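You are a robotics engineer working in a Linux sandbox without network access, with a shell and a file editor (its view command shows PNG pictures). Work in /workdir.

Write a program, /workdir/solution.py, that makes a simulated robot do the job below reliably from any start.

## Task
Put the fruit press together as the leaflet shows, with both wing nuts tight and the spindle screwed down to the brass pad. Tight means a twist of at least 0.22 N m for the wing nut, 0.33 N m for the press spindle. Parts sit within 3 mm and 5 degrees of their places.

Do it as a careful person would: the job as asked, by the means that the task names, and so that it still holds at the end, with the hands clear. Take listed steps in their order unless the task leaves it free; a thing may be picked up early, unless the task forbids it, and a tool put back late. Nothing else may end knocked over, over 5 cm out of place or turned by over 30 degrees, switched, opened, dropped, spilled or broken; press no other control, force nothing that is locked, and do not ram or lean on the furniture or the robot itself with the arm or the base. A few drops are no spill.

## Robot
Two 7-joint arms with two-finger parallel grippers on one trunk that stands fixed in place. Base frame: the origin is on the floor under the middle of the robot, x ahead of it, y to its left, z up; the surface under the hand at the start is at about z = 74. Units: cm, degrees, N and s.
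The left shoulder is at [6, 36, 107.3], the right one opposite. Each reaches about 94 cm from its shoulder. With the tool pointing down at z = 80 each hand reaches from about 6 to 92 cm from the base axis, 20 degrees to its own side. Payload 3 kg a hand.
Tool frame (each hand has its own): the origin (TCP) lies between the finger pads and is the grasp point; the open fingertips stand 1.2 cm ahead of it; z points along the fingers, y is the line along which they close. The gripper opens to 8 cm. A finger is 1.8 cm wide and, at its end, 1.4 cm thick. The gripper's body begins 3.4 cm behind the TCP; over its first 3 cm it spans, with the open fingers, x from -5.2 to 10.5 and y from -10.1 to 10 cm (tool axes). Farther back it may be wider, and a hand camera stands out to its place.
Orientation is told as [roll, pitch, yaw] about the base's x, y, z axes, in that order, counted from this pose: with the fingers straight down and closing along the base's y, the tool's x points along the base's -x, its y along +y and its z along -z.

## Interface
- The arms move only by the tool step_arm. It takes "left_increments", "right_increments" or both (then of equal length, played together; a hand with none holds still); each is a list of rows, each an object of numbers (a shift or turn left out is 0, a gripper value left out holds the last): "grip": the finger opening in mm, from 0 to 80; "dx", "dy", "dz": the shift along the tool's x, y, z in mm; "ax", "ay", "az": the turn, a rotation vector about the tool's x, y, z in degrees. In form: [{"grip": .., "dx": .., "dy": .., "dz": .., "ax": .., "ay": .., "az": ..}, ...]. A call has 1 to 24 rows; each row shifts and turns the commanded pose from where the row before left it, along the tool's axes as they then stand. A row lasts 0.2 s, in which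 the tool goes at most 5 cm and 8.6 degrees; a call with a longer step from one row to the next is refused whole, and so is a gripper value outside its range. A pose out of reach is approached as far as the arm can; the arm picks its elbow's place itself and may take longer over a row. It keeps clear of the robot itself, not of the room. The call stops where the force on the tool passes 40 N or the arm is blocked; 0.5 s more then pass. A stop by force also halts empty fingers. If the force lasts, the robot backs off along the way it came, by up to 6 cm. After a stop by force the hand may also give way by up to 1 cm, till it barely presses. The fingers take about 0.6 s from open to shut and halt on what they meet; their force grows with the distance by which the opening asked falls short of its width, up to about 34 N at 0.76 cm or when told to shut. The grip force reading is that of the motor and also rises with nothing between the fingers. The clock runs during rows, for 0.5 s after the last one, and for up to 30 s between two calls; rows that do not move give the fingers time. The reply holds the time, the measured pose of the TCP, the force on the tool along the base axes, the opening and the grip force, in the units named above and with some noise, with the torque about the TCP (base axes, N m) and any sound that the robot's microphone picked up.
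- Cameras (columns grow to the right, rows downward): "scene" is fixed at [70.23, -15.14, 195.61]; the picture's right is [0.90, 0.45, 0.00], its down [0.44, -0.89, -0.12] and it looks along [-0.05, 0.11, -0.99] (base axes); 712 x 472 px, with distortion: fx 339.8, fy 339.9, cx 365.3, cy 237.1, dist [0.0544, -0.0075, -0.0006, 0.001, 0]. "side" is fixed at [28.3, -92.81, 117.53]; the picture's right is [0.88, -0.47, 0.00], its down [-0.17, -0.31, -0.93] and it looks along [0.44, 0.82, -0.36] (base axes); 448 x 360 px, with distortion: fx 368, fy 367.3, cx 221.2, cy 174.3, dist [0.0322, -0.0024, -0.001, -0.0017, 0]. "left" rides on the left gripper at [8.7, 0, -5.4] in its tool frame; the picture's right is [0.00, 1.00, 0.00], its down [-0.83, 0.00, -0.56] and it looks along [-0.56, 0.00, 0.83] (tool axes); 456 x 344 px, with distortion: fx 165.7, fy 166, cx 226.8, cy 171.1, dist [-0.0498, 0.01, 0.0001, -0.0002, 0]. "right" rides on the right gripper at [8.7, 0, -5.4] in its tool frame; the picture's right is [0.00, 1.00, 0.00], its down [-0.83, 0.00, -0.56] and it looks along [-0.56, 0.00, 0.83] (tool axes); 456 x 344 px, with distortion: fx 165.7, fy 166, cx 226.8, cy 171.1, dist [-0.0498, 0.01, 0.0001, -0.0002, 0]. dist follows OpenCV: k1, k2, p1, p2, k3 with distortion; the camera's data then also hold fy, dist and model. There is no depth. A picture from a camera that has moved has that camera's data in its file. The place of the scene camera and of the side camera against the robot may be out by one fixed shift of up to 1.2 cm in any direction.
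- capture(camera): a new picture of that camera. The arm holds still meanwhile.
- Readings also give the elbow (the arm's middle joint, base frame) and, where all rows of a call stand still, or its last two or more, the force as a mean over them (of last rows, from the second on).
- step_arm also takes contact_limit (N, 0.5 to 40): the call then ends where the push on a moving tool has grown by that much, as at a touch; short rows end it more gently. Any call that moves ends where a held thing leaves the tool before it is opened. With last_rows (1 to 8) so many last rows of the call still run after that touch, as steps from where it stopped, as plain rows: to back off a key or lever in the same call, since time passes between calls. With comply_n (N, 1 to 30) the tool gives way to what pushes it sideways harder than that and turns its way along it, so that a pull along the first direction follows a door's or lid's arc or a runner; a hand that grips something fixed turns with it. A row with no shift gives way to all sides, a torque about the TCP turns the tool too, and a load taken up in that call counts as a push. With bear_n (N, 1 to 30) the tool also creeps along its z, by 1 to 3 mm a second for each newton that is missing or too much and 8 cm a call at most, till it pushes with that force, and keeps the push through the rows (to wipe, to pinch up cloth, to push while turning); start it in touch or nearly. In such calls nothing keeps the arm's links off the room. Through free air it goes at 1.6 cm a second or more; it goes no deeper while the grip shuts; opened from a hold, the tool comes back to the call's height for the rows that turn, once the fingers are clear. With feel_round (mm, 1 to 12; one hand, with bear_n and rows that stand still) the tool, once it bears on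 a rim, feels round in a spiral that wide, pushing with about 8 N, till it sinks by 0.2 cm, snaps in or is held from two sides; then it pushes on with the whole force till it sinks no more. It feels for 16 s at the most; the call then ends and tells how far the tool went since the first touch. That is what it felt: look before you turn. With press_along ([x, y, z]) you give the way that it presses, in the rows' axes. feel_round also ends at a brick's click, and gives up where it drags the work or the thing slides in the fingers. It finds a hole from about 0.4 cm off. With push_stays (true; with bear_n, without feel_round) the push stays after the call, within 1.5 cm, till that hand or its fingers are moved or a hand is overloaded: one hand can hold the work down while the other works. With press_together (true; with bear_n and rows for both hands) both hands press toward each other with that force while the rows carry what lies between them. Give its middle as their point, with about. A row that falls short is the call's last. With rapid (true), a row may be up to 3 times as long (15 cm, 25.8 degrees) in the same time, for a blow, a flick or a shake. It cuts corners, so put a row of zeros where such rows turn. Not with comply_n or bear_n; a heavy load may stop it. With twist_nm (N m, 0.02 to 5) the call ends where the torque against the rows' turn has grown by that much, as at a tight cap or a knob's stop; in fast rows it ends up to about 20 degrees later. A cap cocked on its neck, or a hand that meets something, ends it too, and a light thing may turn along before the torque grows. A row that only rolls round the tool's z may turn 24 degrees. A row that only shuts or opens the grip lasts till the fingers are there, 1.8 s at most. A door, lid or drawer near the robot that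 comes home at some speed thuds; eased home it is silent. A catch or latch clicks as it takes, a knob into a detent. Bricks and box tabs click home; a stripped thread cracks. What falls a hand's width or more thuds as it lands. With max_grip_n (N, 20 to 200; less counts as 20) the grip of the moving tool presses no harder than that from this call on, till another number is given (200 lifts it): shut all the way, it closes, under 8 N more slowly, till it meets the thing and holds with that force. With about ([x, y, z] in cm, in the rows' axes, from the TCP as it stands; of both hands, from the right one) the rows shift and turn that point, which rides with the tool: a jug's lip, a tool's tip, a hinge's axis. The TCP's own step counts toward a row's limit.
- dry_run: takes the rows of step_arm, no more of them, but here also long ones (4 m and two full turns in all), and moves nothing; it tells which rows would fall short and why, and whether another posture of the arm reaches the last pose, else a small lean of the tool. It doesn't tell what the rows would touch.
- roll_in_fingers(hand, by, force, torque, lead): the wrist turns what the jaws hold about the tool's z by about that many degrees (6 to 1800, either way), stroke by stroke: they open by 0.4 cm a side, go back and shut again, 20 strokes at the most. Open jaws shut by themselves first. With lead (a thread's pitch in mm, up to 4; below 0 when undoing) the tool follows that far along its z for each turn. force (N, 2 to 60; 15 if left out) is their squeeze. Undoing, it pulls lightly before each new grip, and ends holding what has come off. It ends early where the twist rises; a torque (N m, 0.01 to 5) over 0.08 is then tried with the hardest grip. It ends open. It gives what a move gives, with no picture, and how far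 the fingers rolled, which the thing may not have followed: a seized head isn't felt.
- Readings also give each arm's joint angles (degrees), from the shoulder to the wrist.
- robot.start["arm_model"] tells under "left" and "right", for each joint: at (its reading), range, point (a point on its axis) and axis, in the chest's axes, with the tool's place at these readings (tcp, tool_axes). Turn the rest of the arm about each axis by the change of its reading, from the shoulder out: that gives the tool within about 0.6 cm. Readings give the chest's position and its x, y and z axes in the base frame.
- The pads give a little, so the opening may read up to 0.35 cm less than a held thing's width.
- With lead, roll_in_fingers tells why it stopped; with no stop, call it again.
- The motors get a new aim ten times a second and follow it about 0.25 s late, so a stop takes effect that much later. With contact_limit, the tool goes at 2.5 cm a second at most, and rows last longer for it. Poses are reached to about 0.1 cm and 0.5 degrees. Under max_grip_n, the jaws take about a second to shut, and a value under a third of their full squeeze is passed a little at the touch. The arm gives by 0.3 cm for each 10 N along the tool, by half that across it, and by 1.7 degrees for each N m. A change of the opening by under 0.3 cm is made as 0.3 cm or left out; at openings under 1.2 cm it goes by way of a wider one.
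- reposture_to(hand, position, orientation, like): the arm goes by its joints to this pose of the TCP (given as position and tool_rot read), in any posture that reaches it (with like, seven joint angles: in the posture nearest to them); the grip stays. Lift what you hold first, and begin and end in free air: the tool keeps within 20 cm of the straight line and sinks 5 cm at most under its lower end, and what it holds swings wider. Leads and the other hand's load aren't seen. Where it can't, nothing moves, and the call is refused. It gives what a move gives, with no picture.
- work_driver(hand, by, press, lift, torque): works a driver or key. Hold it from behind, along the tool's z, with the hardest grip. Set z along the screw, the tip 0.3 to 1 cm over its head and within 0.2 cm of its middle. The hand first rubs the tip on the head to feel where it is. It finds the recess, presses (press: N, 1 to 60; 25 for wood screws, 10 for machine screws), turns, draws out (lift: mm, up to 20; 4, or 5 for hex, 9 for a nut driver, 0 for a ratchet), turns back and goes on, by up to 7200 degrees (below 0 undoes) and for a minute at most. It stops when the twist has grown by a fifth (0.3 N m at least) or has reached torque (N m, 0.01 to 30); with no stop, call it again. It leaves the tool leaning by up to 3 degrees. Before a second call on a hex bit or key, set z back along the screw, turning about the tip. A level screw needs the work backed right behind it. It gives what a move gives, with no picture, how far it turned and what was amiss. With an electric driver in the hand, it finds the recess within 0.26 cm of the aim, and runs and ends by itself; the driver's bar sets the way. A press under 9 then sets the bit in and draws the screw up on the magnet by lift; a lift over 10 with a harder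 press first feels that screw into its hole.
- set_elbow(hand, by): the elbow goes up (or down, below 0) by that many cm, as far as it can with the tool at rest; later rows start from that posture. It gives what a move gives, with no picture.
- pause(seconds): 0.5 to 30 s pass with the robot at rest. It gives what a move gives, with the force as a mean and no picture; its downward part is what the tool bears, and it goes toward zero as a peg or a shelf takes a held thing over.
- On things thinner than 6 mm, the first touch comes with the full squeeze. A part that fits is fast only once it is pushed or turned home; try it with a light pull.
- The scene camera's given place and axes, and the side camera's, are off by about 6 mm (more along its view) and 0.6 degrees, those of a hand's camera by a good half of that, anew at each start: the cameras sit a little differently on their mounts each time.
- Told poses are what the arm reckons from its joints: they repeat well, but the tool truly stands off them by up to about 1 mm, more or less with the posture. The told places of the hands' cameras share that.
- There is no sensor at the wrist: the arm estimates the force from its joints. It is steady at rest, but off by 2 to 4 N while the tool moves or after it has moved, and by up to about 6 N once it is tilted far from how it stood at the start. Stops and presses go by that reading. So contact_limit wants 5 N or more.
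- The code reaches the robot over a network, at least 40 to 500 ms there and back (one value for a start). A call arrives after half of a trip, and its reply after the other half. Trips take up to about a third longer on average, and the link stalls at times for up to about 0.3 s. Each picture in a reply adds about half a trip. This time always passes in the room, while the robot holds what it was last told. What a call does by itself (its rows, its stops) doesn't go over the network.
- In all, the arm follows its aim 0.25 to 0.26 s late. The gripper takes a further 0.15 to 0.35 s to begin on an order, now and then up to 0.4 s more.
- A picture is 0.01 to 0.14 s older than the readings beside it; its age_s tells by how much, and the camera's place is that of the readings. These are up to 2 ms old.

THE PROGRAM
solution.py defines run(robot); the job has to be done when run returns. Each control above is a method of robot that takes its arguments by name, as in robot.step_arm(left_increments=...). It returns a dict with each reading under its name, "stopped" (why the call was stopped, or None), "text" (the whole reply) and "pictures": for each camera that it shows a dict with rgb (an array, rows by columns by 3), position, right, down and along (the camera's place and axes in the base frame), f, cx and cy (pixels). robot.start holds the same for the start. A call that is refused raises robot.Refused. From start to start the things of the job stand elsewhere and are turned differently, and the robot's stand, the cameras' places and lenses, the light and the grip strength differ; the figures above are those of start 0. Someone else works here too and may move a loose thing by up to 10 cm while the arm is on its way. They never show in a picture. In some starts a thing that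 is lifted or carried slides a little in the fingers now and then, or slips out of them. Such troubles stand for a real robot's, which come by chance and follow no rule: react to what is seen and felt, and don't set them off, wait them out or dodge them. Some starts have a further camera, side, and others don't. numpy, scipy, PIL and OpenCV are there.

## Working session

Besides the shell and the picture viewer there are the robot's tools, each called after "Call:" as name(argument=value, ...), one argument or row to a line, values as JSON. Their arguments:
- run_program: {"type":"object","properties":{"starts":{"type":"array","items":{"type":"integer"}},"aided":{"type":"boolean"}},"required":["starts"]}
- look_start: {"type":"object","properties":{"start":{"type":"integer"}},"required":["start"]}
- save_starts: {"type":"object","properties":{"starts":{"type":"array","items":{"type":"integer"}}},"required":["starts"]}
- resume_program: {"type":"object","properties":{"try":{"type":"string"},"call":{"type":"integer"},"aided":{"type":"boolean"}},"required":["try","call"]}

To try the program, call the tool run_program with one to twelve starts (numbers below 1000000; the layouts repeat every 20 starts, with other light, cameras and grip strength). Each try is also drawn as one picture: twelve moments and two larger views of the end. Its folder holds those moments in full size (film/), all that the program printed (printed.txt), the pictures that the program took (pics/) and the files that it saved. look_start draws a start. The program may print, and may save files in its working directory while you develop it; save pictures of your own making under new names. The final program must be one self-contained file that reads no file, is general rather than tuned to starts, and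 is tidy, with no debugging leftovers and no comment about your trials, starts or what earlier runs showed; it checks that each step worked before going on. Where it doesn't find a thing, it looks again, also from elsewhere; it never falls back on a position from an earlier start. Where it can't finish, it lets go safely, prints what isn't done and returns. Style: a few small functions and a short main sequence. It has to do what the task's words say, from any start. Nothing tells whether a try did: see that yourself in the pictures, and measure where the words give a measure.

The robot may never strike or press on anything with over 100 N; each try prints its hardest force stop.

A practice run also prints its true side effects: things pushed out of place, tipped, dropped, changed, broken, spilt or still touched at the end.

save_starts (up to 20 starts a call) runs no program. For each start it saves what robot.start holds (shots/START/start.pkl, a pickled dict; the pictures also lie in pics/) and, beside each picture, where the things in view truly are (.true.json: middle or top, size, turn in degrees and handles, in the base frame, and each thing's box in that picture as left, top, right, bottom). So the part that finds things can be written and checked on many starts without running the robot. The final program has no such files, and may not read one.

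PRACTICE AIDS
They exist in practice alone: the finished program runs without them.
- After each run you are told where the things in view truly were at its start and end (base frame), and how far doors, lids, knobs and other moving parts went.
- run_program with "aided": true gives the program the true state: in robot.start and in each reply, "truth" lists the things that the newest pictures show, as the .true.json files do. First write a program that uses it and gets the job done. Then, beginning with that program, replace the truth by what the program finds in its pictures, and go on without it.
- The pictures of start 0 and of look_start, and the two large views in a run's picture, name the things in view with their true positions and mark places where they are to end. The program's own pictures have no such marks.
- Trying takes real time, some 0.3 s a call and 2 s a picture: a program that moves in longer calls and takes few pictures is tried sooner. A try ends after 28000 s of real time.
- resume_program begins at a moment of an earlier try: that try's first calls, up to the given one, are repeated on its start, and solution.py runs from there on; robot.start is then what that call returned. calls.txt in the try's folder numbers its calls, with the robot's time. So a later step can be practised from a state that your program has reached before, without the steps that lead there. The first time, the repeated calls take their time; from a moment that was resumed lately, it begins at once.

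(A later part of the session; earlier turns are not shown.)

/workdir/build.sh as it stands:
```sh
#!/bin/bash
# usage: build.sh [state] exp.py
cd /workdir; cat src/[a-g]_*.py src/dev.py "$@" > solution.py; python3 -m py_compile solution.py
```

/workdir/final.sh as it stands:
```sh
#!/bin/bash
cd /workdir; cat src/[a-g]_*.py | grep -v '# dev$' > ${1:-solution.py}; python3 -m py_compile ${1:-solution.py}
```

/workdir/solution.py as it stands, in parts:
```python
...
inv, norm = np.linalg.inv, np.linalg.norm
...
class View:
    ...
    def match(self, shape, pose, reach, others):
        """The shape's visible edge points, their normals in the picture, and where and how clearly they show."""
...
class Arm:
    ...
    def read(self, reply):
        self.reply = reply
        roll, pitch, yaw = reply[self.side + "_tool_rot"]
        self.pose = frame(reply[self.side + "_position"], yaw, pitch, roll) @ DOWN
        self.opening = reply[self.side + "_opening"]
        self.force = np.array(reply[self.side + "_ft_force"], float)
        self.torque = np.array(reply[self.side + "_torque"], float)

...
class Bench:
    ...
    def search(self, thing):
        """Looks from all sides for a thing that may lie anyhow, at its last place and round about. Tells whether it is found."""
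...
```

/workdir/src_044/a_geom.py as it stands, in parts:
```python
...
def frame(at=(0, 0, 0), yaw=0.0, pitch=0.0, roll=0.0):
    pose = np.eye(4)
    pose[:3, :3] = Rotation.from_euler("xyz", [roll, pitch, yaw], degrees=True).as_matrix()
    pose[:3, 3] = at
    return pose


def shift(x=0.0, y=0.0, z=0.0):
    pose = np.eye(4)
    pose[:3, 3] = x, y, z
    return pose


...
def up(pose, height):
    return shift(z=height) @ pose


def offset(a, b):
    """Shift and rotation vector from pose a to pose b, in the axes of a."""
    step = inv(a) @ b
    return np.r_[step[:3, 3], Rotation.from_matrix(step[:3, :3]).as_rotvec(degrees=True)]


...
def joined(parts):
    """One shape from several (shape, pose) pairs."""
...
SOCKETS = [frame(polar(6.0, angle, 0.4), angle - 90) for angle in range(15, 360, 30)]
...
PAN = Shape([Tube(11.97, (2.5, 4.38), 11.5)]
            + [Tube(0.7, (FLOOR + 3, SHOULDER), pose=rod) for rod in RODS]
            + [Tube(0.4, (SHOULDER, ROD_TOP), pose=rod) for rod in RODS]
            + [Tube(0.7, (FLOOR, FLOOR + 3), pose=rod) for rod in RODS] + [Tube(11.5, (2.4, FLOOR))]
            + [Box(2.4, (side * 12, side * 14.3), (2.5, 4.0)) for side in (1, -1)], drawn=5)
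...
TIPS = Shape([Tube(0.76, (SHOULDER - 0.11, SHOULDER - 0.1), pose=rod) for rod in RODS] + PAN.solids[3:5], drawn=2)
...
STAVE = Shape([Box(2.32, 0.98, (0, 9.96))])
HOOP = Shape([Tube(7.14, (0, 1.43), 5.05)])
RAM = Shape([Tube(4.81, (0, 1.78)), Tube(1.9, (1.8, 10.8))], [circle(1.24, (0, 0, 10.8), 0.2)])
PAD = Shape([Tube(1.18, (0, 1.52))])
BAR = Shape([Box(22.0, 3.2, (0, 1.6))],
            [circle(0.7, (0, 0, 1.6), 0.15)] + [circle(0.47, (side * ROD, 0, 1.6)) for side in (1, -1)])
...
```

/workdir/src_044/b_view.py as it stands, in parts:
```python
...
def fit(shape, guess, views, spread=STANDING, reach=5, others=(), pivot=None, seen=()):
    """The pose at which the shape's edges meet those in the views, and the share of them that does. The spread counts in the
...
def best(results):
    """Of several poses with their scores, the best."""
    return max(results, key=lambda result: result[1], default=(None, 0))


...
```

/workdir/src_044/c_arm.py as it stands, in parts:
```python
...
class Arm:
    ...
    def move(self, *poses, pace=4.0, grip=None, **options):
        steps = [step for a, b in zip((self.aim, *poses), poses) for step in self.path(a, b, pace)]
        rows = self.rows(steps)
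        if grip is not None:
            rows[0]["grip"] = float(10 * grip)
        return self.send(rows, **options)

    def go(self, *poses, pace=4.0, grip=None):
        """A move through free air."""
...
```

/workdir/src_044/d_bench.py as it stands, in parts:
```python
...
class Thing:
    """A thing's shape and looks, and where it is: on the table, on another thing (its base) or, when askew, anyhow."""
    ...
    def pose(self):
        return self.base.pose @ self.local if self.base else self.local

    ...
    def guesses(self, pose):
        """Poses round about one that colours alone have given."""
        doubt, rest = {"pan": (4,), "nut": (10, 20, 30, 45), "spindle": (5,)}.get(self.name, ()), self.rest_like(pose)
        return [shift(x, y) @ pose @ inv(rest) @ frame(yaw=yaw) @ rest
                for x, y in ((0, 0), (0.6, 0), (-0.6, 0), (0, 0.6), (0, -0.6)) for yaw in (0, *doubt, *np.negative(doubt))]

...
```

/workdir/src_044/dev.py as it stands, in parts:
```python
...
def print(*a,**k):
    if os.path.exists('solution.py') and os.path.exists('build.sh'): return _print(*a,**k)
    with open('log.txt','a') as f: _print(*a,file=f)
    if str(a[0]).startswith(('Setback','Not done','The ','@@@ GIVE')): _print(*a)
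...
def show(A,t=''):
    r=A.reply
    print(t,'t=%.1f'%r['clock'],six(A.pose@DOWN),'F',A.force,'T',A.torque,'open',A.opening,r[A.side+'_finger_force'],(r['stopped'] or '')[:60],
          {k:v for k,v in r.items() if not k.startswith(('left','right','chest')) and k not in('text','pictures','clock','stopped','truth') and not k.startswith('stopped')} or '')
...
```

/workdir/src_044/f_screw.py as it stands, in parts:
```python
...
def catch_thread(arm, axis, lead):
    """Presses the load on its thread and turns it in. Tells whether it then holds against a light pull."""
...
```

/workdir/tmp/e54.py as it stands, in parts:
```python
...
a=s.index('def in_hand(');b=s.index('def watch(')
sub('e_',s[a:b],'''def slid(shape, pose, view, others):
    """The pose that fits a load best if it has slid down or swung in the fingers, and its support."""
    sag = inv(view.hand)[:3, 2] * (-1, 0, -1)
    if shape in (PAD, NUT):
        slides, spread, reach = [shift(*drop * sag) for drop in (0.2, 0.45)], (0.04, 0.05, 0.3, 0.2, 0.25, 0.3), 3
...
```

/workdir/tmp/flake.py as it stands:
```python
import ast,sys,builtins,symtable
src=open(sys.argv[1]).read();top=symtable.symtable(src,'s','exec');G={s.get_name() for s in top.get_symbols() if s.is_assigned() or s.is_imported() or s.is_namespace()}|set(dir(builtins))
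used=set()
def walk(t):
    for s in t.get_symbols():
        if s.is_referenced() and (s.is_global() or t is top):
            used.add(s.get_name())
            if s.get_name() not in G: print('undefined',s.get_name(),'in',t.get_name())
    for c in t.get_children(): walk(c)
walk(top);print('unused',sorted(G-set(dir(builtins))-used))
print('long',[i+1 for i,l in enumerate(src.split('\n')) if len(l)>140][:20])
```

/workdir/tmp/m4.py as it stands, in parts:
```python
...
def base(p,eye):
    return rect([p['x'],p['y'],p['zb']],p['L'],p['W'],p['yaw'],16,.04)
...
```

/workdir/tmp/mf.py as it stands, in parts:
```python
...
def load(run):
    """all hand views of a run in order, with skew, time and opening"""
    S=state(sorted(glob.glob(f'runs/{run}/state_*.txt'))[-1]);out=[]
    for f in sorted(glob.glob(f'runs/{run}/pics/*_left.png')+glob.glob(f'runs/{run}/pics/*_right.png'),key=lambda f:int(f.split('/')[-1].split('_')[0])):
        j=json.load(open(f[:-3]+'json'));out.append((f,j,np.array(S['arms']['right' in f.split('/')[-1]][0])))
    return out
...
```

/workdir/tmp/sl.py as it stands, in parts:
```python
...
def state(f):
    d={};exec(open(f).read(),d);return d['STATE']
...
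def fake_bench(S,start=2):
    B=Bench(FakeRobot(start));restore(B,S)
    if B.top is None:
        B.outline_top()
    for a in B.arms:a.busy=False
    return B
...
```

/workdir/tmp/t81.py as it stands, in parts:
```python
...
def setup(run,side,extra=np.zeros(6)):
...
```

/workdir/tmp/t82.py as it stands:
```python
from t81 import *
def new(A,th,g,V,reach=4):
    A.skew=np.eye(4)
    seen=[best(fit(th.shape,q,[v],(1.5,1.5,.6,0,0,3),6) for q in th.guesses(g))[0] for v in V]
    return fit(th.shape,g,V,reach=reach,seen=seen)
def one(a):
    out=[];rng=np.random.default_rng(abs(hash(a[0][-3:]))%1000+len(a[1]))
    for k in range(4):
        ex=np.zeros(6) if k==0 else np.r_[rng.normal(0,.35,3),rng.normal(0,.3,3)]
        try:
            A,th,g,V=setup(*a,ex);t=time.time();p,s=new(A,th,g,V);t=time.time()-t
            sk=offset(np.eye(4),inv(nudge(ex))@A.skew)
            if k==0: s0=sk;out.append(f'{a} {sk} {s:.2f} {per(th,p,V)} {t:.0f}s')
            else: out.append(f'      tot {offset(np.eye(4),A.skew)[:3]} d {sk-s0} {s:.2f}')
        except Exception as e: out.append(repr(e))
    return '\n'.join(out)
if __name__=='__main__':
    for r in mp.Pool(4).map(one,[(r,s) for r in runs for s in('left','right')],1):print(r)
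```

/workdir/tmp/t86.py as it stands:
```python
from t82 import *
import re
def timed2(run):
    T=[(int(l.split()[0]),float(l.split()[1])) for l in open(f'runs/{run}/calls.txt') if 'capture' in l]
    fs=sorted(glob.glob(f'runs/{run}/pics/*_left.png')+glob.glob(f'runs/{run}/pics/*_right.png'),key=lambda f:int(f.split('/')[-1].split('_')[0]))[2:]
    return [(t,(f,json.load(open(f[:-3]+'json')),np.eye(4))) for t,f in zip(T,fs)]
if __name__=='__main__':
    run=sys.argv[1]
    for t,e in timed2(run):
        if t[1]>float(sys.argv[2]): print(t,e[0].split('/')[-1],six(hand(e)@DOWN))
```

View /workdir/tmp/a.png

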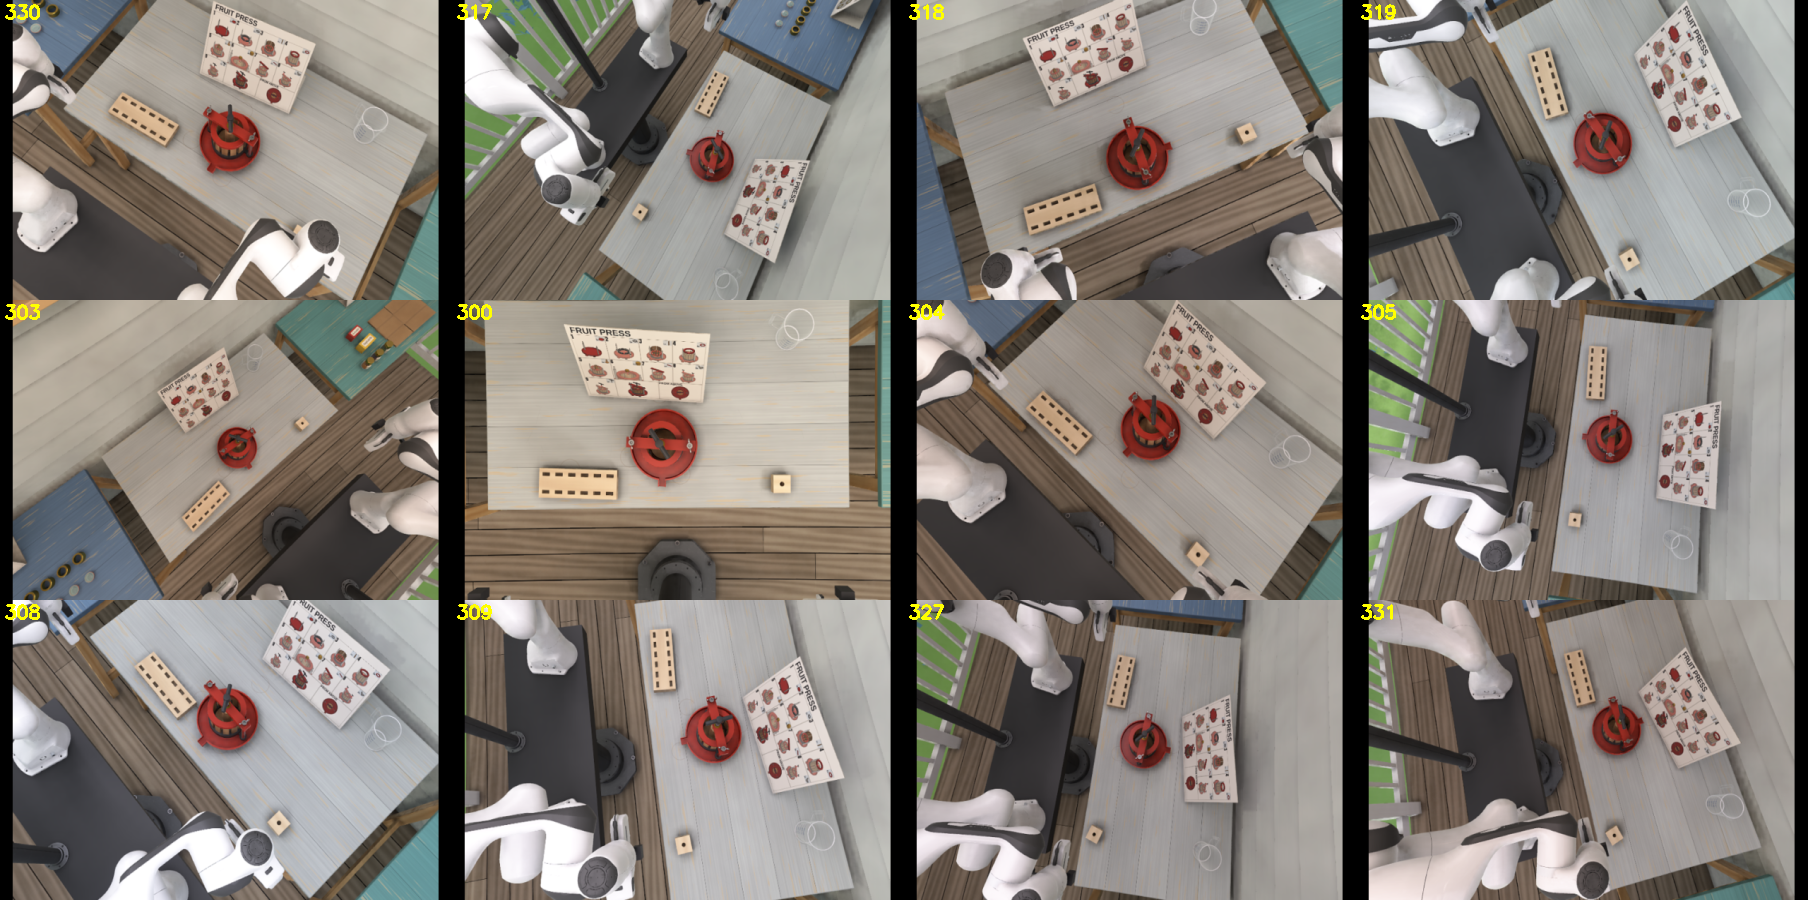

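```bash
cd /workdir && cat > tmp/t87.py <<'E'
from t86 import *
run='045_start319'
A,th,g,V=setup(run,'right');p,s=new(A,th,g,V,8);print(s,offset(np.eye(4),A.skew))
def W(n,op=8.):
    f=f'runs/{run}/pics/{n}_right.png';return mk((f,json.load(open(f[:-3]+'json')),A.skew),op)
pan=Thing("pan",PAN,"red",180);g=frame((52.4,-2.9,74),-82)
for ns in ((552,557,561),(632,636,640)):
    vs=[W(n) for n in ns];P,s=best(fit(TIPS,q,vs[:2],reach=6) for q in pan.guesses(g));print('pan',six(P),s)
    ring=P@shift(z=3);hoop=ring@shift(z=9.15)
    print(' hoop',*(lambda r:(six(r[0]),r[1]))(fit(HOOP,hoop,vs,(1.5,1.5,.04,0,0,0))))
    if ns[0]>600:
        sh=joined([(RAM,np.eye(4)),(PAD,shift(z=10.1))]);O=[(HOOP,hoop)]+[(STAVE,ring@k) for k in SOCKETS]
        r,s=fit(sh,ring,vs,(1.5,1.5,.04,0,0,0),5,O);print(' ram',six(r),s)
        for v in vs: r1,s=fit(sh,ring,[v],(1.5,1.5,.04,0,0,0),5,O);print('   ',six(r1),s)
for n in (668,690,757,760,891,894):
    v=W(n,3);b,s=fit(BAR,P@shift(z=15.2),[v],(1.5,1.5,.04,0,0,3),5);O=[(BAR,b),(HOOP,hoop)]+[(STAVE,ring@k) for k in SOCKETS]
    r,s2=fit(sh,ring,[v],(1.5,1.5,.04,0,0,0),4,O);h,s3=fit(HOOP,hoop,[v],(1.5,1.5,.04,0,0,0),4,O[:1])
    print(n,'bar',six(b)[[0,1,5]],round(s,2),'ram',six(r)[:2],round(s2,2),'hoop',six(h)[:2],round(s3,2))
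ims=[cv2.imread(f'runs/{run}/pics/{n}_right.png') for n in (640,668,690,757,891,894)]
cv2.imwrite('tmp/a.png',np.vstack([np.hstack(ims[:3]),np.hstack(ims[3:])]))
E
python3 tmp/t87.py; awk 'NR>=638 && NR<=866' runs/045_start319/calls.txt | awk '{printf "%s:%s%s ", $1,$2,($4=="step_arm"?"":"("$4")")}' | cut -c1-3500
```

```text
0.9523076923076923 [-0.15 -0.07 -0.5  -0.56  0.15  0.11]
pan [ 52.41  -3.05  74.     0.     0.   -82.48] 0.746031746031746
 hoop [ 52.45  -2.96  86.24   0.     0.   -82.48] 0.8869936034115139
pan [ 52.42  -3.03  74.01   0.     0.   -82.37] 0.7777777777777778
 hoop [ 52.45  -2.97  86.26   0.     0.   -82.37] 0.8696581196581197
 ram [ 52.4   -3.11  76.96   0.     0.   -82.37] 0.6686046511627907
    [ 52.39  -3.13  77.     0.     0.   -82.37] 0.7329192546583851
    [ 52.42  -3.03  77.01   0.     0.   -82.37] 0.0
    [ 52.41  -3.11  76.96   0.     0.   -82.37] 0.5760869565217391
668 bar [ 52.5   -3.11 -82.57] 0.8 ram [52.47 -3.42] 0.81 hoop [52.43 -3.  ] 0.94
690 bar [ 52.43  -3.11 -82.47] 0.69 ram [52.55 -3.18] 0.49 hoop [52.46 -2.93] 0.89
757 bar [ 52.48  -3.24 -82.87] 0.65 ram [52.54 -2.94] 0.73 hoop [52.53 -3.02] 0.81
760 bar [ 52.47  -3.26 -82.86] 0.65 ram [52.6  -2.91] 0.66 hoop [52.52 -3.02] 0.82
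891 bar [ 52.44  -2.96 -82.52] 0.67 ram [52.53 -3.06] 0.54 hoop [52.4  -2.85] 0.85
894 bar [ 52.45  -2.97 -82.47] 0.61 ram [52.59 -3.03] 0.49 hoop [52.42 -2.87] 0.84
638:944.9(capture) 639:946.0 640:948.7 641:949.6 642:953.9 643:954.9 644:955.8 645:959.9 646:962.2 647:967.4 648:969.7 649:974.9 650:977.2 651:981.4 652:983.8 653:988.6 654:991.0 655:995.3 656:997.7 657:1002.0 658:1005.1 659:1009.2 660:1015.8 661:1019.9 662:1024.0 663:1028.6 664:1032.7 665:1037.3 666:1042.2 667:1043.5 668:1044.8 669:1046.1 670:1047.4 671:1048.7 672:1050.1 673:1051.4 674:1052.7 675:1054.0 676:1055.3 677:1056.6 678:1057.9 679:1059.3 680:1060.6 681:1062.3 682:1065.5 683:1067.2 684:1068.1 685:1068.3(capture) 686:1070.9(dry_run) 687:1074.3 688:1075.4 689:1076.3 690:1076.5(capture) 691:1078.2 692:1079.2 693:1079.3(capture) 694:1080.6 695:1082.1 696:1083.5 697:1085.5 698:1091.0 699:1092.9 700:1093.8 701:1094.7 702:1094.9(capture) 703:1096.2 704:1097.1 705:1097.3(capture) 706:1098.5 707:1100.5 708:1101.7 709:1106.0 710:1107.0 711:1107.9 712:1112.7 713:1114.6 714:1119.8 715:1123.6 716:1128.4 717:1130.7 718:1135.6 719:1137.9 720:1142.1 721:1144.4 722:1149.6 723:1151.9 724:1156.5 725:1159.0 726:1163.5 727:1167.6 728:1172.3 729:1176.4 730:1181.4 731:1186.0 732:1190.8 733:1194.9 734:1199.6 735:1204.5 736:1209.1 737:1211.5 738:1212.9 739:1214.2 740:1215.5 741:1216.8 742:1218.1 743:1219.5 744:1220.8 745:1222.1 746:1223.7 747:1228.4 748:1229.8(set_elbow) 749:1231.7 750:1232.6 751:1232.8(capture) 752:1234.2(set_elbow) 753:1237.2 754:1238.2 755:1238.4(capture) 756:1244.2 757:1245.1 758:1245.3(capture) 759:1248.6(dry_run) 760:1251.3 761:1252.2 762:1253.2 763:1253.4(capture) 764:1255.1 765:1256.0 766:1256.2(capture) 767:1257.5 768:1259.0 769:1260.3 770:1262.2 771:1265.2 772:1266.1 773:1267.0 774:1267.2(capture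) 775:1269.9 776:1271.9 777:1273.3 778:1274.8 779:1278.0 780:1278.9 781:1279.1(capture) 782:1282.2 783:1283.1 784:1283.3(capture) 785:1287.0(dry_run) 786:1290.7 787:1291.6 788:1292.5 789:1292.8(capture) 790:1294.5 791:1295.5 792:1295.7(capture) 793:1297.0 794:1298.5 795:1299.8 796:1301.7 797:1305.5 798:1306.4 799:1306.6(capture) 800:1308.5 801:1309.4 802:1309.6(capture) 803:1312.0 804:1312.9 805:1313.1(capture) 806:1314.9 807:1316.6 808:1317.5 809:1317.7(capture) 810:1321.0 811:1322.3 812:1323.8 813:1324.8 814:1325.0(capture) 815:1325.3(dry_run) 816:1330.5 817:1331.5(set_elbow) 818:1332.4 819:1333.4 820:1333.6(capture) 821:1335.2 822:1336.2 823:1336.4(capture) 824:1337.7 825:1339.2 826:1341.0 827:1343.5 828:1349.1 829:1353.4 830:1354.7 831:1355.7 832:1355.9(capture) 833:1358.0 834:1359.0 835:1359.2(capture) 836:1361.5 837:1363.9 838:1364.8 839:1369.1 840:1370.0 841:1371.0 842:1376.8 843:1379.3 844:1384.4 845:1386.9 846:1391.8 847:1394.3 848:1399.7 849:1402.0 850:1407.3 851:1414.2 852:1419.7 853:1427.0 854:1432.9 855:1437.1 856:1438.4 857:1439.7 858:1441.0 859:1442.3 860:1443.7 861:1445.0 862:1446.6 863:1447.9 864:1451.4(reposture_to) 865:1455.1 866:1456.5(set_elbow) 
```

View /workdir/tmp/a.png

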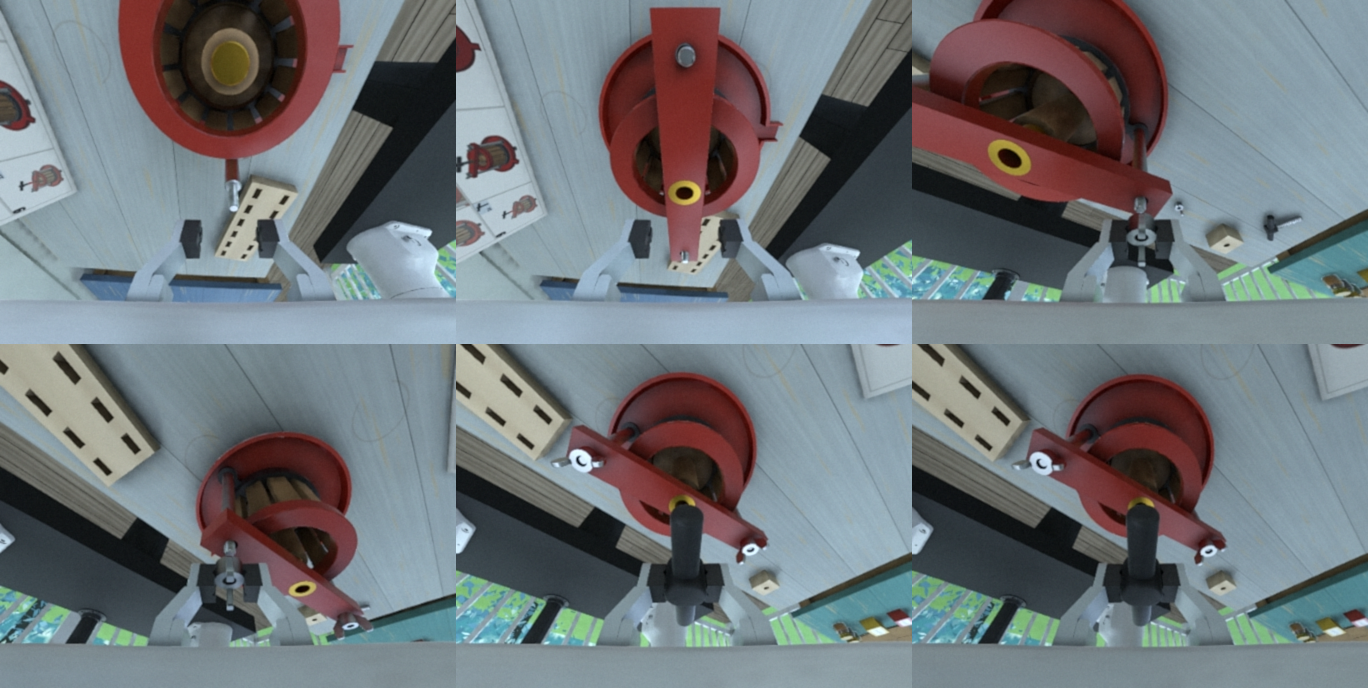

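```bash
cd /workdir && ls -d runs/*_start19* runs/*_start119* runs/*start319* 2>/dev/null; cat tmp/res.py; for r in $(ls -d runs/*_start19 runs/*_start119); do echo $r; grep -A1 "##### fasten_nut" $r/log.txt 2>/dev/null | head -4; done; grep -c "set_elbow" runs/045_start319/calls.txt; grep "reposture\|set_elbow" runs/045_start319/calls.txt | tr '\n' ';'; grep -l "STOP.*passed 40\|STOP.*40 N" runs/*/log.txt | head -20
```

```text
runs/033_start19
runs/036_start119
runs/045_start319

_init=Bench.__init__
def _resumed(self,robot):
    _init(self,robot)
    if robot.start['clock']>5: restore(self)
Bench.__init__=_resumed
runs/033_start19
runs/036_start119
##### fasten_nut
=== state at 850.6
--
##### fasten_nut
26
29 55.9 s set_elbow;61 101.3 s set_elbow;64 106.2 s set_elbow;66 111.8 s set_elbow;87 139.9 s set_elbow;94 150.9 s set_elbow;97 159.5 s set_elbow;100 168.4 s set_elbow;104 171.8 s set_elbow;110 189.6 s set_elbow;113 192.8 s set_elbow;263 406.7 s set_elbow;289 441.9 s set_elbow;315 476.2 s set_elbow;341 511.1 s set_elbow;367 547.0 s set_elbow;444 655.8 s set_elbow;446 662.1 s set_elbow;507 753.4 s set_elbow;510 756.2 s set_elbow;584 869.2 s set_elbow;587 872.2 s set_elbow;748 1229.8 s set_elbow;752 1234.2 s set_elbow;817 1331.5 s set_elbow;864 1451.4 s reposture_to;866 1456.5 s set_elbow;runs/031_start49/log.txt
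runs/033_start17/log.txt
runs/036_start122/log.txt
runs/039_start205/log.txt
```

```bash
cd /workdir && for r in 031_start49 033_start17 036_start122 039_start205; do echo == $r; grep -B2 -A2 "STOP.*40" runs/$r/log.txt | cut -c1-220 | head -12; done; cat > tmp/t88.py <<'E'
from t86 import *
S=state('runs/036_start119/state_08506.txt')
for k,side in enumerate(('left','right')):
    A,th,g,V=setup('045_start319',side);p,s=new(A,th,g,V,8);print(s)
    S['arms'][k]=(A.skew.tolist(),None,None,side=='right',True)
B=fake_bench(S)
for t in B.things[:12]:print(t.name,t.base and t.base.name,six(t.pose),t.sure,t.askew)
open('tmp/state319.py','w').write('STATE='+repr(S)+'\n')
E
python3 tmp/t88.py
```

```text
== 031_start49
    [s108]
  miss [ 0.08 -0.01 -0.04  0.22  0.18  0.12]
  STOP t=1244.4 [  68.6    -1.04   93.29    0.     -0.2  -145.6 ] F [-1.2  1.  -2.4] T [-0.19 -0.05 -0.1 ] open 1.62 26.3 stopped in row 6 (right hand): the force on the tool passed  {'stops so far': '1, the hardest at 4
  touch at -0.05973672055867496
  STOP t=1246.5 [  68.52   -0.87   93.04   -0.5    -0.3  -177.6 ] F [ 2.4  1.8 -2.9] T [-0.19  0.19 -0.2 ] open 1.62 25.7 stopped in row 4 (right hand): the force on the tool passed  {'stops so far': '2, the hardest at 4
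  turned in t=1246.5 [  68.52   -0.87   93.04   -0.5    -0.3  -177.6 ] F [ 2.4  1.8 -2.9] T [-0.19  0.19 -0.2 ] open 1.62 25.7 stopped in row 4 (right hand): the force on the tool passed  {'stops so far': '2, the hardest
  pulled t=1247.3 [  68.52   -0.89   93.83   -0.6    -0.1  -177.4 ] F [-0.5  0.7 -1.4] T [-0.13 -0.04  0.03] open 1.62 25.9  {'stops so far': '2, the hardest at 40 N'}
--
    [s109]
  miss [ 0.04  0.09  0.24 -0.18  0.07 -0.13]
  STOP t=1254.1 [  68.53   -1.05   93.22   -0.2     0.1  -145.1 ] F [-0.4  0.8 -0.3] T [-0.11  0.12 -0.02] open 1.62 26.4 stopped in row 10 (right hand): the force on the tool change {'stops so far': '2, the hardest at 4
  touch at -0.11528403883660587
== 033_start17
  sight ram [-0.05  0.04  0.01  0.    0.   -0.  ] 0.86
  shut t=473.2 [ 42.17  -4.8   84.89   1.3   -1.6  173.6 ] F [0.4 0.7 0.3] T [0.12 0.   0.4 ] open 3.72 43.3  
  STOP t=481.3 [ 46.   -10.25  87.96  -1.2  -30.2   75.6 ] F [ 0.3  0.3 -1. ] T [0.06 0.03 0.26] open 3.75 43.2 stopped in row 3 (right hand): the force on the tool passed  {'stops so far': '1, the hardest at 40 N'}
clock: 481.3
left_position: [33.81, 45.87, 105.0]
== 036_start122
    [s016]
  miss [-0.12 -0.08 -0.1  -0.36  0.22  0.1 ]
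  STOP t=340.7 [53.45 -6.62 87.09 -0.2  26.1  14.3 ] F [-0.3 -1.5 -0.4] T [ 0.28 -0.03  0.22] open 0.94 28.8 stopped in row 6 (left hand): the force on the tool changed  
  lowered, -0.11 left t=340.7 [53.45 -6.62 87.09 -0.2  26.1  14.3 ] F [-0.3 -1.5 -0.4] T [ 0.28 -0.03  0.22] open 0.94 28.8 stopped in row 6 (left hand): the force on the tool changed  
  stands [-0.04  0.01 -0.08  0.52  0.19  0.06] 0.99
--
choose nut 7.23 [  69.13    9.28   76.39    0.     30.   -176.07] [ 48.5  -47.71  76.39   0.    30.    30.  ]
  sight nut [-0.05 -0.04  0.    0.    0.    3.89] 0.49
  STOP t=1557.3 [  69.32    9.78   84.07   -0.5    30.6  -174.5 ] F [ 0.  -1.   0.5] T [-0.02 -0.04  0.05] open 5.4 0.0 stopped in row 4 (right hand): the arm was blocked (forearm  {'the right forearm leant on something,
clock: 1557.3
left_position: [34.01, 46.03, 104.9]
== 039_start205
    [s063]
  miss [ 0.02 -0.11  0.1   0.01  0.11 -0.13]
  STOP t=1093.8 [  63.31    3.95   93.32   -0.1     0.1  -140.2 ] F [0.1 0.2 1.3] T [ 0.23 -0.18 -0.4 ] open 1.73 26.2 stopped in row 10 (right hand): the force on the tool change 
  touch at 0.034192831632694265
  STOP t=1095.9 [  63.21    4.12   93.2    -0.5     0.2  -145.3 ] F [ 0.7  0.3 -0.5] T [ 0.05  0.06 -0.14] open 1.63 26.3 stopped in row 2 (right hand): the force on the tool passed  {'stops so far': '1, the hardest at 4
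  turned in t=1095.9 [  63.21    4.12   93.2    -0.5     0.2  -145.3 ] F [ 0.7  0.3 -0.5] T [ 0.05  0.06 -0.14] open 1.63 26.3 stopped in row 2 (right hand): the force on the tool passed  {'stops so far': '1, the hardest
  pulled t=1096.9 [  63.2     4.14   93.8    -0.6     0.2  -145.3 ] F [-1.4 -0.4 -1.2] T [ 0.03 -0.24 -0.2 ] open 1.63 26.3  {'stops so far': '1, the hardest at 40 N'}
--
    [s064]
  miss [ 0.02  0.07  0.05 -0.09  0.21 -0.17]
  STOP t=1104.0 [  63.22    4.09   93.1    -0.1    -0.1  -139.8 ] F [0.6 0.3 0.8] T [ 0.16  0.13 -0.32] open 1.63 25.7 stopped in row 8 (right hand): the force on the tool changed {'stops so far': '1, the hardest at 40 N
  touch at -0.20009159653154995
0.9151757524731635
0.9523076923076923
pan None [ 52.41  -2.96  74.     0.     0.   -82.38] True False
ring pan [52.39 -2.86 77.03  0.    0.   97.37] False False
rack None [44.07 30.05 74.02  0.    0.   78.09] False False
hoop ring [52.39 -2.86 86.18  0.    0.   22.37] True False
bar pan [52.41 -2.96 89.2   0.    0.   97.62] True False
ram ring [52.43 -2.92 76.98  0.    0.   22.37] True False
pad ram [52.43 -2.92 87.08  0.    0.   37.37] True False
block None [ 41.   -45.67  74.     0.     0.     0.  ] False False
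spindle None [ 55.52 -57.81  74.56   0.   -84.8  -33.21] False False
leaflet None [78.33  1.67 74.    0.    0.   -3.  ] False False
nut None [ 43.33 -29.    74.     0.     0.    70.  ] False False
nut None [ 44.67 -39.33  74.     0.     0.    15.  ] False False
```

```bash
cd /workdir && cat > tmp/h319.py <<'E'

def run(robot):
    arm=Arm(robot,"right");show(arm,'start');print(arm.reply['right_joint angles'],arm.reply['text'][-300:])
    axis=arm.pose[:2,3].copy()
    arm.go(up(arm.aim,-0.3));show(arm,'down')
    t=arm.move(up(arm.aim,-1.2),pace=0.15,contact_limit=6);show(arm,'touch');print(arm.reply['text'][:400])
    print(catch_thread(arm,axis,0.15));print(arm.reply['right_joint angles'])
E
./build.sh tmp/h319.py
```

```text
(no output)
```

Call:
resume_program(
  try="045_start319",
  call=705,
)

```text
start 319: the program ran to its end; ended at 1108 s after 6 calls; force stops 0; side effects: press nut1 is still touched; picture: runs/046_start319/film.png
truly, at the start (base frame, cm): press pan middle [51.3, -3.1, 82.9], turned -82.0 degrees; socket ring middle [64.7, 29.4, 75.0], turned 69.0 degrees; oak stave middle [43.4, 41.9, 79.6], turned -102.0 degrees; oak stave middle [42.5, 37.4, 79.6], turned -102.0 degrees; oak stave middle [41.6, 32.9, 79.6], turned -102.0 degrees; oak stave middle [40.6, 28.3, 79.6], turned -102.0 degrees; oak stave middle [39.7, 23.8, 79.6], turned -102.0 degrees; oak stave middle [38.7, 19.3, 79.6], turned -102.0 degrees; oak stave middle [49.3, 40.6, 79.6], turned -102.0 degrees; oak stave middle [48.4, 36.1, 79.6], turned -102.0 degrees; oak stave middle [47.4, 31.6, 79.6], turned -102.0 degrees; oak stave middle [46.5, 27.1, 79.6], turned -102.0 degrees; oak stave middle [45.6, 22.6, 79.6], turned -102.0 degrees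; oak stave middle [44.6, 18.1, 79.6], turned -102.0 degrees; top hoop middle [67.2, -28.6, 74.7], turned -93.0 degrees; beech ram middle [66.4, -51.3, 79.4], turned 88.0 degrees
truly, at the end (base frame, cm): press pan middle [51.3, -3.1, 82.9], turned -83.0 degrees; socket ring middle [52.5, -2.9, 78.0], turned 97.0 degrees; oak stave middle [47.8, 0.8, 82.4], turned -128.0 degrees; oak stave middle [46.6, -2.0, 82.4], turned -98.0 degrees; oak stave middle [46.9, -5.1, 82.4], turned -68.0 degrees; oak stave middle [48.8, -7.6, 82.4], turned -38.0 degrees; oak stave middle [51.6, -8.8, 82.4], turned -8.0 degrees; oak stave middle [54.8, -8.4, 82.4], turned 22.0 degrees; oak stave middle [50.3, 2.7, 82.4], turned 22.0 degrees; oak stave middle [53.4, 3.1, 82.4], turned -8.0 degrees; oak stave middle [56.2, 1.8, 82.4], turned -38.0 degrees; oak stave middle [58.1, -0.7, 82.4], turned -68.0 degrees; oak stave middle [58.4, -3.7, 82.4], turned -98.0 degrees; oak stave middle [57.2, -6.5, 82.4], turned -128.0 degrees; top hoop middle [52.5, -2.9, 86.9], turned -74.0 degrees; beech ram middle [52.5, -3.1, 82.4], turned 110.0 degrees
```

```bash
cd /workdir && ./final.sh && cmp solution.py final_044.py; cat $(ls -d runs/046*)/log.txt | cut -c1-330
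```

```text
start t=1097.3 [  51.32    5.89   94.2     0.1     0.2  -132.2 ] F [-3.3  0.   1.7] T [-0.14 -0.19  0.09] open 1.69 40.1  {'taken': '', 'arm_model': {'left': {'at': [7.11, 3.31, 4.24, 109.83, -0.25, 66.9, 11.43], 'range': [[-164.0, 164.0], [-99.0, 99.0], [-164.0, 164.0], [6.0, 174.0], [-164.0, 164.0], [-33.0, 179.0], [-209.0, 11
[36.4, 20.3, 6.7, 111.4, -3.3, 48.4, -182.9] taken
down t=1098.4 [  51.31    5.89   93.94    0.1     0.2  -132.2 ] F [-2.  -0.6  1.6] T [-0.3   0.05  0.22] open 1.69 39.8  
  STOP t=1100.7 [  51.28    6.07   93.12    0.1     0.3  -132.2 ] F [-0.9  2.9  1.3] T [-0.02  0.07  0.08] open 1.6 40.0 stopped in row 8 (right hand): the force on the tool changed 
touch t=1100.7 [  51.28    6.07   93.12    0.1     0.3  -132.2 ] F [-0.9  2.9  1.3] T [-0.02  0.07  0.08] open 1.6 40.0 stopped in row 8 (right hand): the force on the tool changed 
clock: 1100.7
left_position: [34.2, 46.03, 105.05]
left_tool_rot: [0.0, 0.2, -0.2]
left_ft_force: [3.3, 0.1, -1.8]
left_torque: [0.14, 0.21, -0.18]
left_opening: 2.12
left_finger_force: 0.0
left_joint angles: [-3.6, -47.4, -15.3, 161.6, -12.4, 65.4, -9.0]
left_elbow: [-11.98, 37.1, 134.61]
right_position: [51.28, 6.07, 93.12]
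right_tool_rot: [0.1, 0.3, -132.2]
right_ft_force: [-0.9, 2.9, 1.3]
righ
  turned in t=1105.9 [ 51.42   6.1   93.03   0.3    0.   -42.  ] F [ 4.5 12.7  2.7] T [-0.1  -0.05  0.01] open 1.6 40.2  
  pulled t=1106.8 [ 51.42   6.1   93.04  -0.1   -0.1  -42.  ] F [-1.8  6.3 -8.1] T [-0.05 -0.01 -0.05] open 1.6 39.5  
True
[73.6, 25.4, -33.2, 110.5, 17.8, 49.3, 73.3]
```

```bash
cd /workdir && cmp solution.py final_044.py && cat > tmp/t89.py <<'E'
import re,glob,numpy as np
np.set_printoptions(precision=2,suppress=True,linewidth=200)
num=lambda s:np.array(re.findall(r'-?\d+\.?\d*(?:e-?\d+)?',s),float)
R=[]
for f in sorted(glob.glob('runs/0[34]*/log.txt')):
    L=open(f).read().split('\n');step=''
    for i,l in enumerate(L):
        if l.startswith('#####'): step=l[6:]
        if l.startswith('  touch at') and L[i-1].startswith('  STOP'):
            p=num(re.search(r't=\S+ \[(.*?)\]',L[i-1]).group(1))
            j=i+1
            while not L[j].startswith('  turned in') and j<i+3:j+=1
            if not L[j].startswith('  turned in'):continue
            F=num(re.search(r'F \[(.*?)\]',L[j]).group(1))
            S=[];k=j+2
            while k<len(L) and not L[k].startswith(('#####','  touch','  held','The')):
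                m=re.match(r'  stroke \[(.*?)\]',L[k])
                if m:S.append(num(m.group(1)))
                k+=1
            if len(S)<4:continue
            R.append((f.split('/')[1],step,np.linalg.norm(S[0]-p[:2]),np.linalg.norm(S[0]-S[3]),np.linalg.norm(p[:2]-S[3]),np.linalg.norm(F[:2])))
for st in ('fasten_nut','fasten_spindle'):
    X=np.array([r[2:] for r in R if r[1]==st]);print(st,len(X));print(' pct50',np.percentile(X,50,axis=0),'\n pct90',np.percentile(X,90,axis=0),'\n max',X.max(0))
for r in sorted(R,key=lambda r:-r[2])[:16]:print(r[0],r[1],np.array(r[2:]))
E
python3 tmp/t89.py
```

```text
fasten_nut 41
 pct50 [0.12 0.11 0.08 5.61] 
 pct90 [ 0.21  0.2   0.16 10.47] 
 max [ 0.25  0.3   0.25 13.32]
fasten_spindle 18
 pct50 [0.08 0.07 0.04 5.1 ] 
 pct90 [0.13 0.08 0.13 8.97] 
 max [ 0.19  0.15  0.16 14.14]
031_start40 fasten_nut [ 0.25  0.18  0.1  10.29]
034_start114 fasten_nut [ 0.22  0.09  0.16 10.12]
031_start40 fasten_nut [0.21 0.1  0.16 4.61]
039_start203 fasten_nut [0.21 0.11 0.12 5.98]
034_start115 fasten_nut [ 0.21  0.3   0.14 13.32]
031_start49 fasten_nut [0.2  0.13 0.07 5.69]
032_start14 fasten_nut [ 0.19  0.12  0.08 11.39]
035_start3 fasten_spindle [0.19 0.08 0.14 3.5 ]
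039_start211 fasten_nut [0.17 0.14 0.22 6.6 ]
034_start112 fasten_nut [0.17 0.05 0.13 1.24]
039_start209 fasten_nut [0.16 0.18 0.13 5.83]
039_start211 fasten_nut [0.15 0.11 0.04 7.  ]
039_start209 fasten_nut [0.15 0.08 0.08 4.62]
031_start51 fasten_nut [0.15 0.11 0.05 5.28]
039_start205 fasten_nut [0.15 0.21 0.11 8.56]
034_start117 fasten_nut [0.15 0.08 0.08 7.63]
```

```bash
cd /workdir && cmp solution.py runs/045_start330/solution.py && echo "same as tested" && python3 tmp/flake.py solution.py; grep -n -i "open(\|pickle\|truth\|# dev\|imwrite\|start [0-9]\|trial\|debug" solution.py; grep -n "^import\|^from\|^def run" solution.py; grep -n "print(" solution.py | cut -c1-150
```

```text
same as tested
unused ['ROD', 'WING', 'radii', 'run', 'x']
long []
6:import collections
7:import contextlib
8:import copy
9:import functools
10:import heapq
11:import itertools
13:import cv2
14:import numpy as np
15:from scipy.ndimage import map_coordinates
16:from scipy.spatial import ConvexHull, cKDTree
17:from scipy.spatial.transform import Rotation
1895:def run(robot):
1667:    print(f"The {thing.name} is tight at {arm.torque[2]:.2f} N m, after {turned + 0.75:.1f} turns.")
1669:        print("That is sooner than it should be: it may not be all the way down.")
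1744:        print("The ram stands a little off the middle, and the fingers cannot get at it.")
1861:            print(f"Setback: {setback}.")
1905:            print(f"Setback with {name}: {setback}.")
1910:    print(f"Not done: {name} and all that follows." if step else "The press is together.")
```

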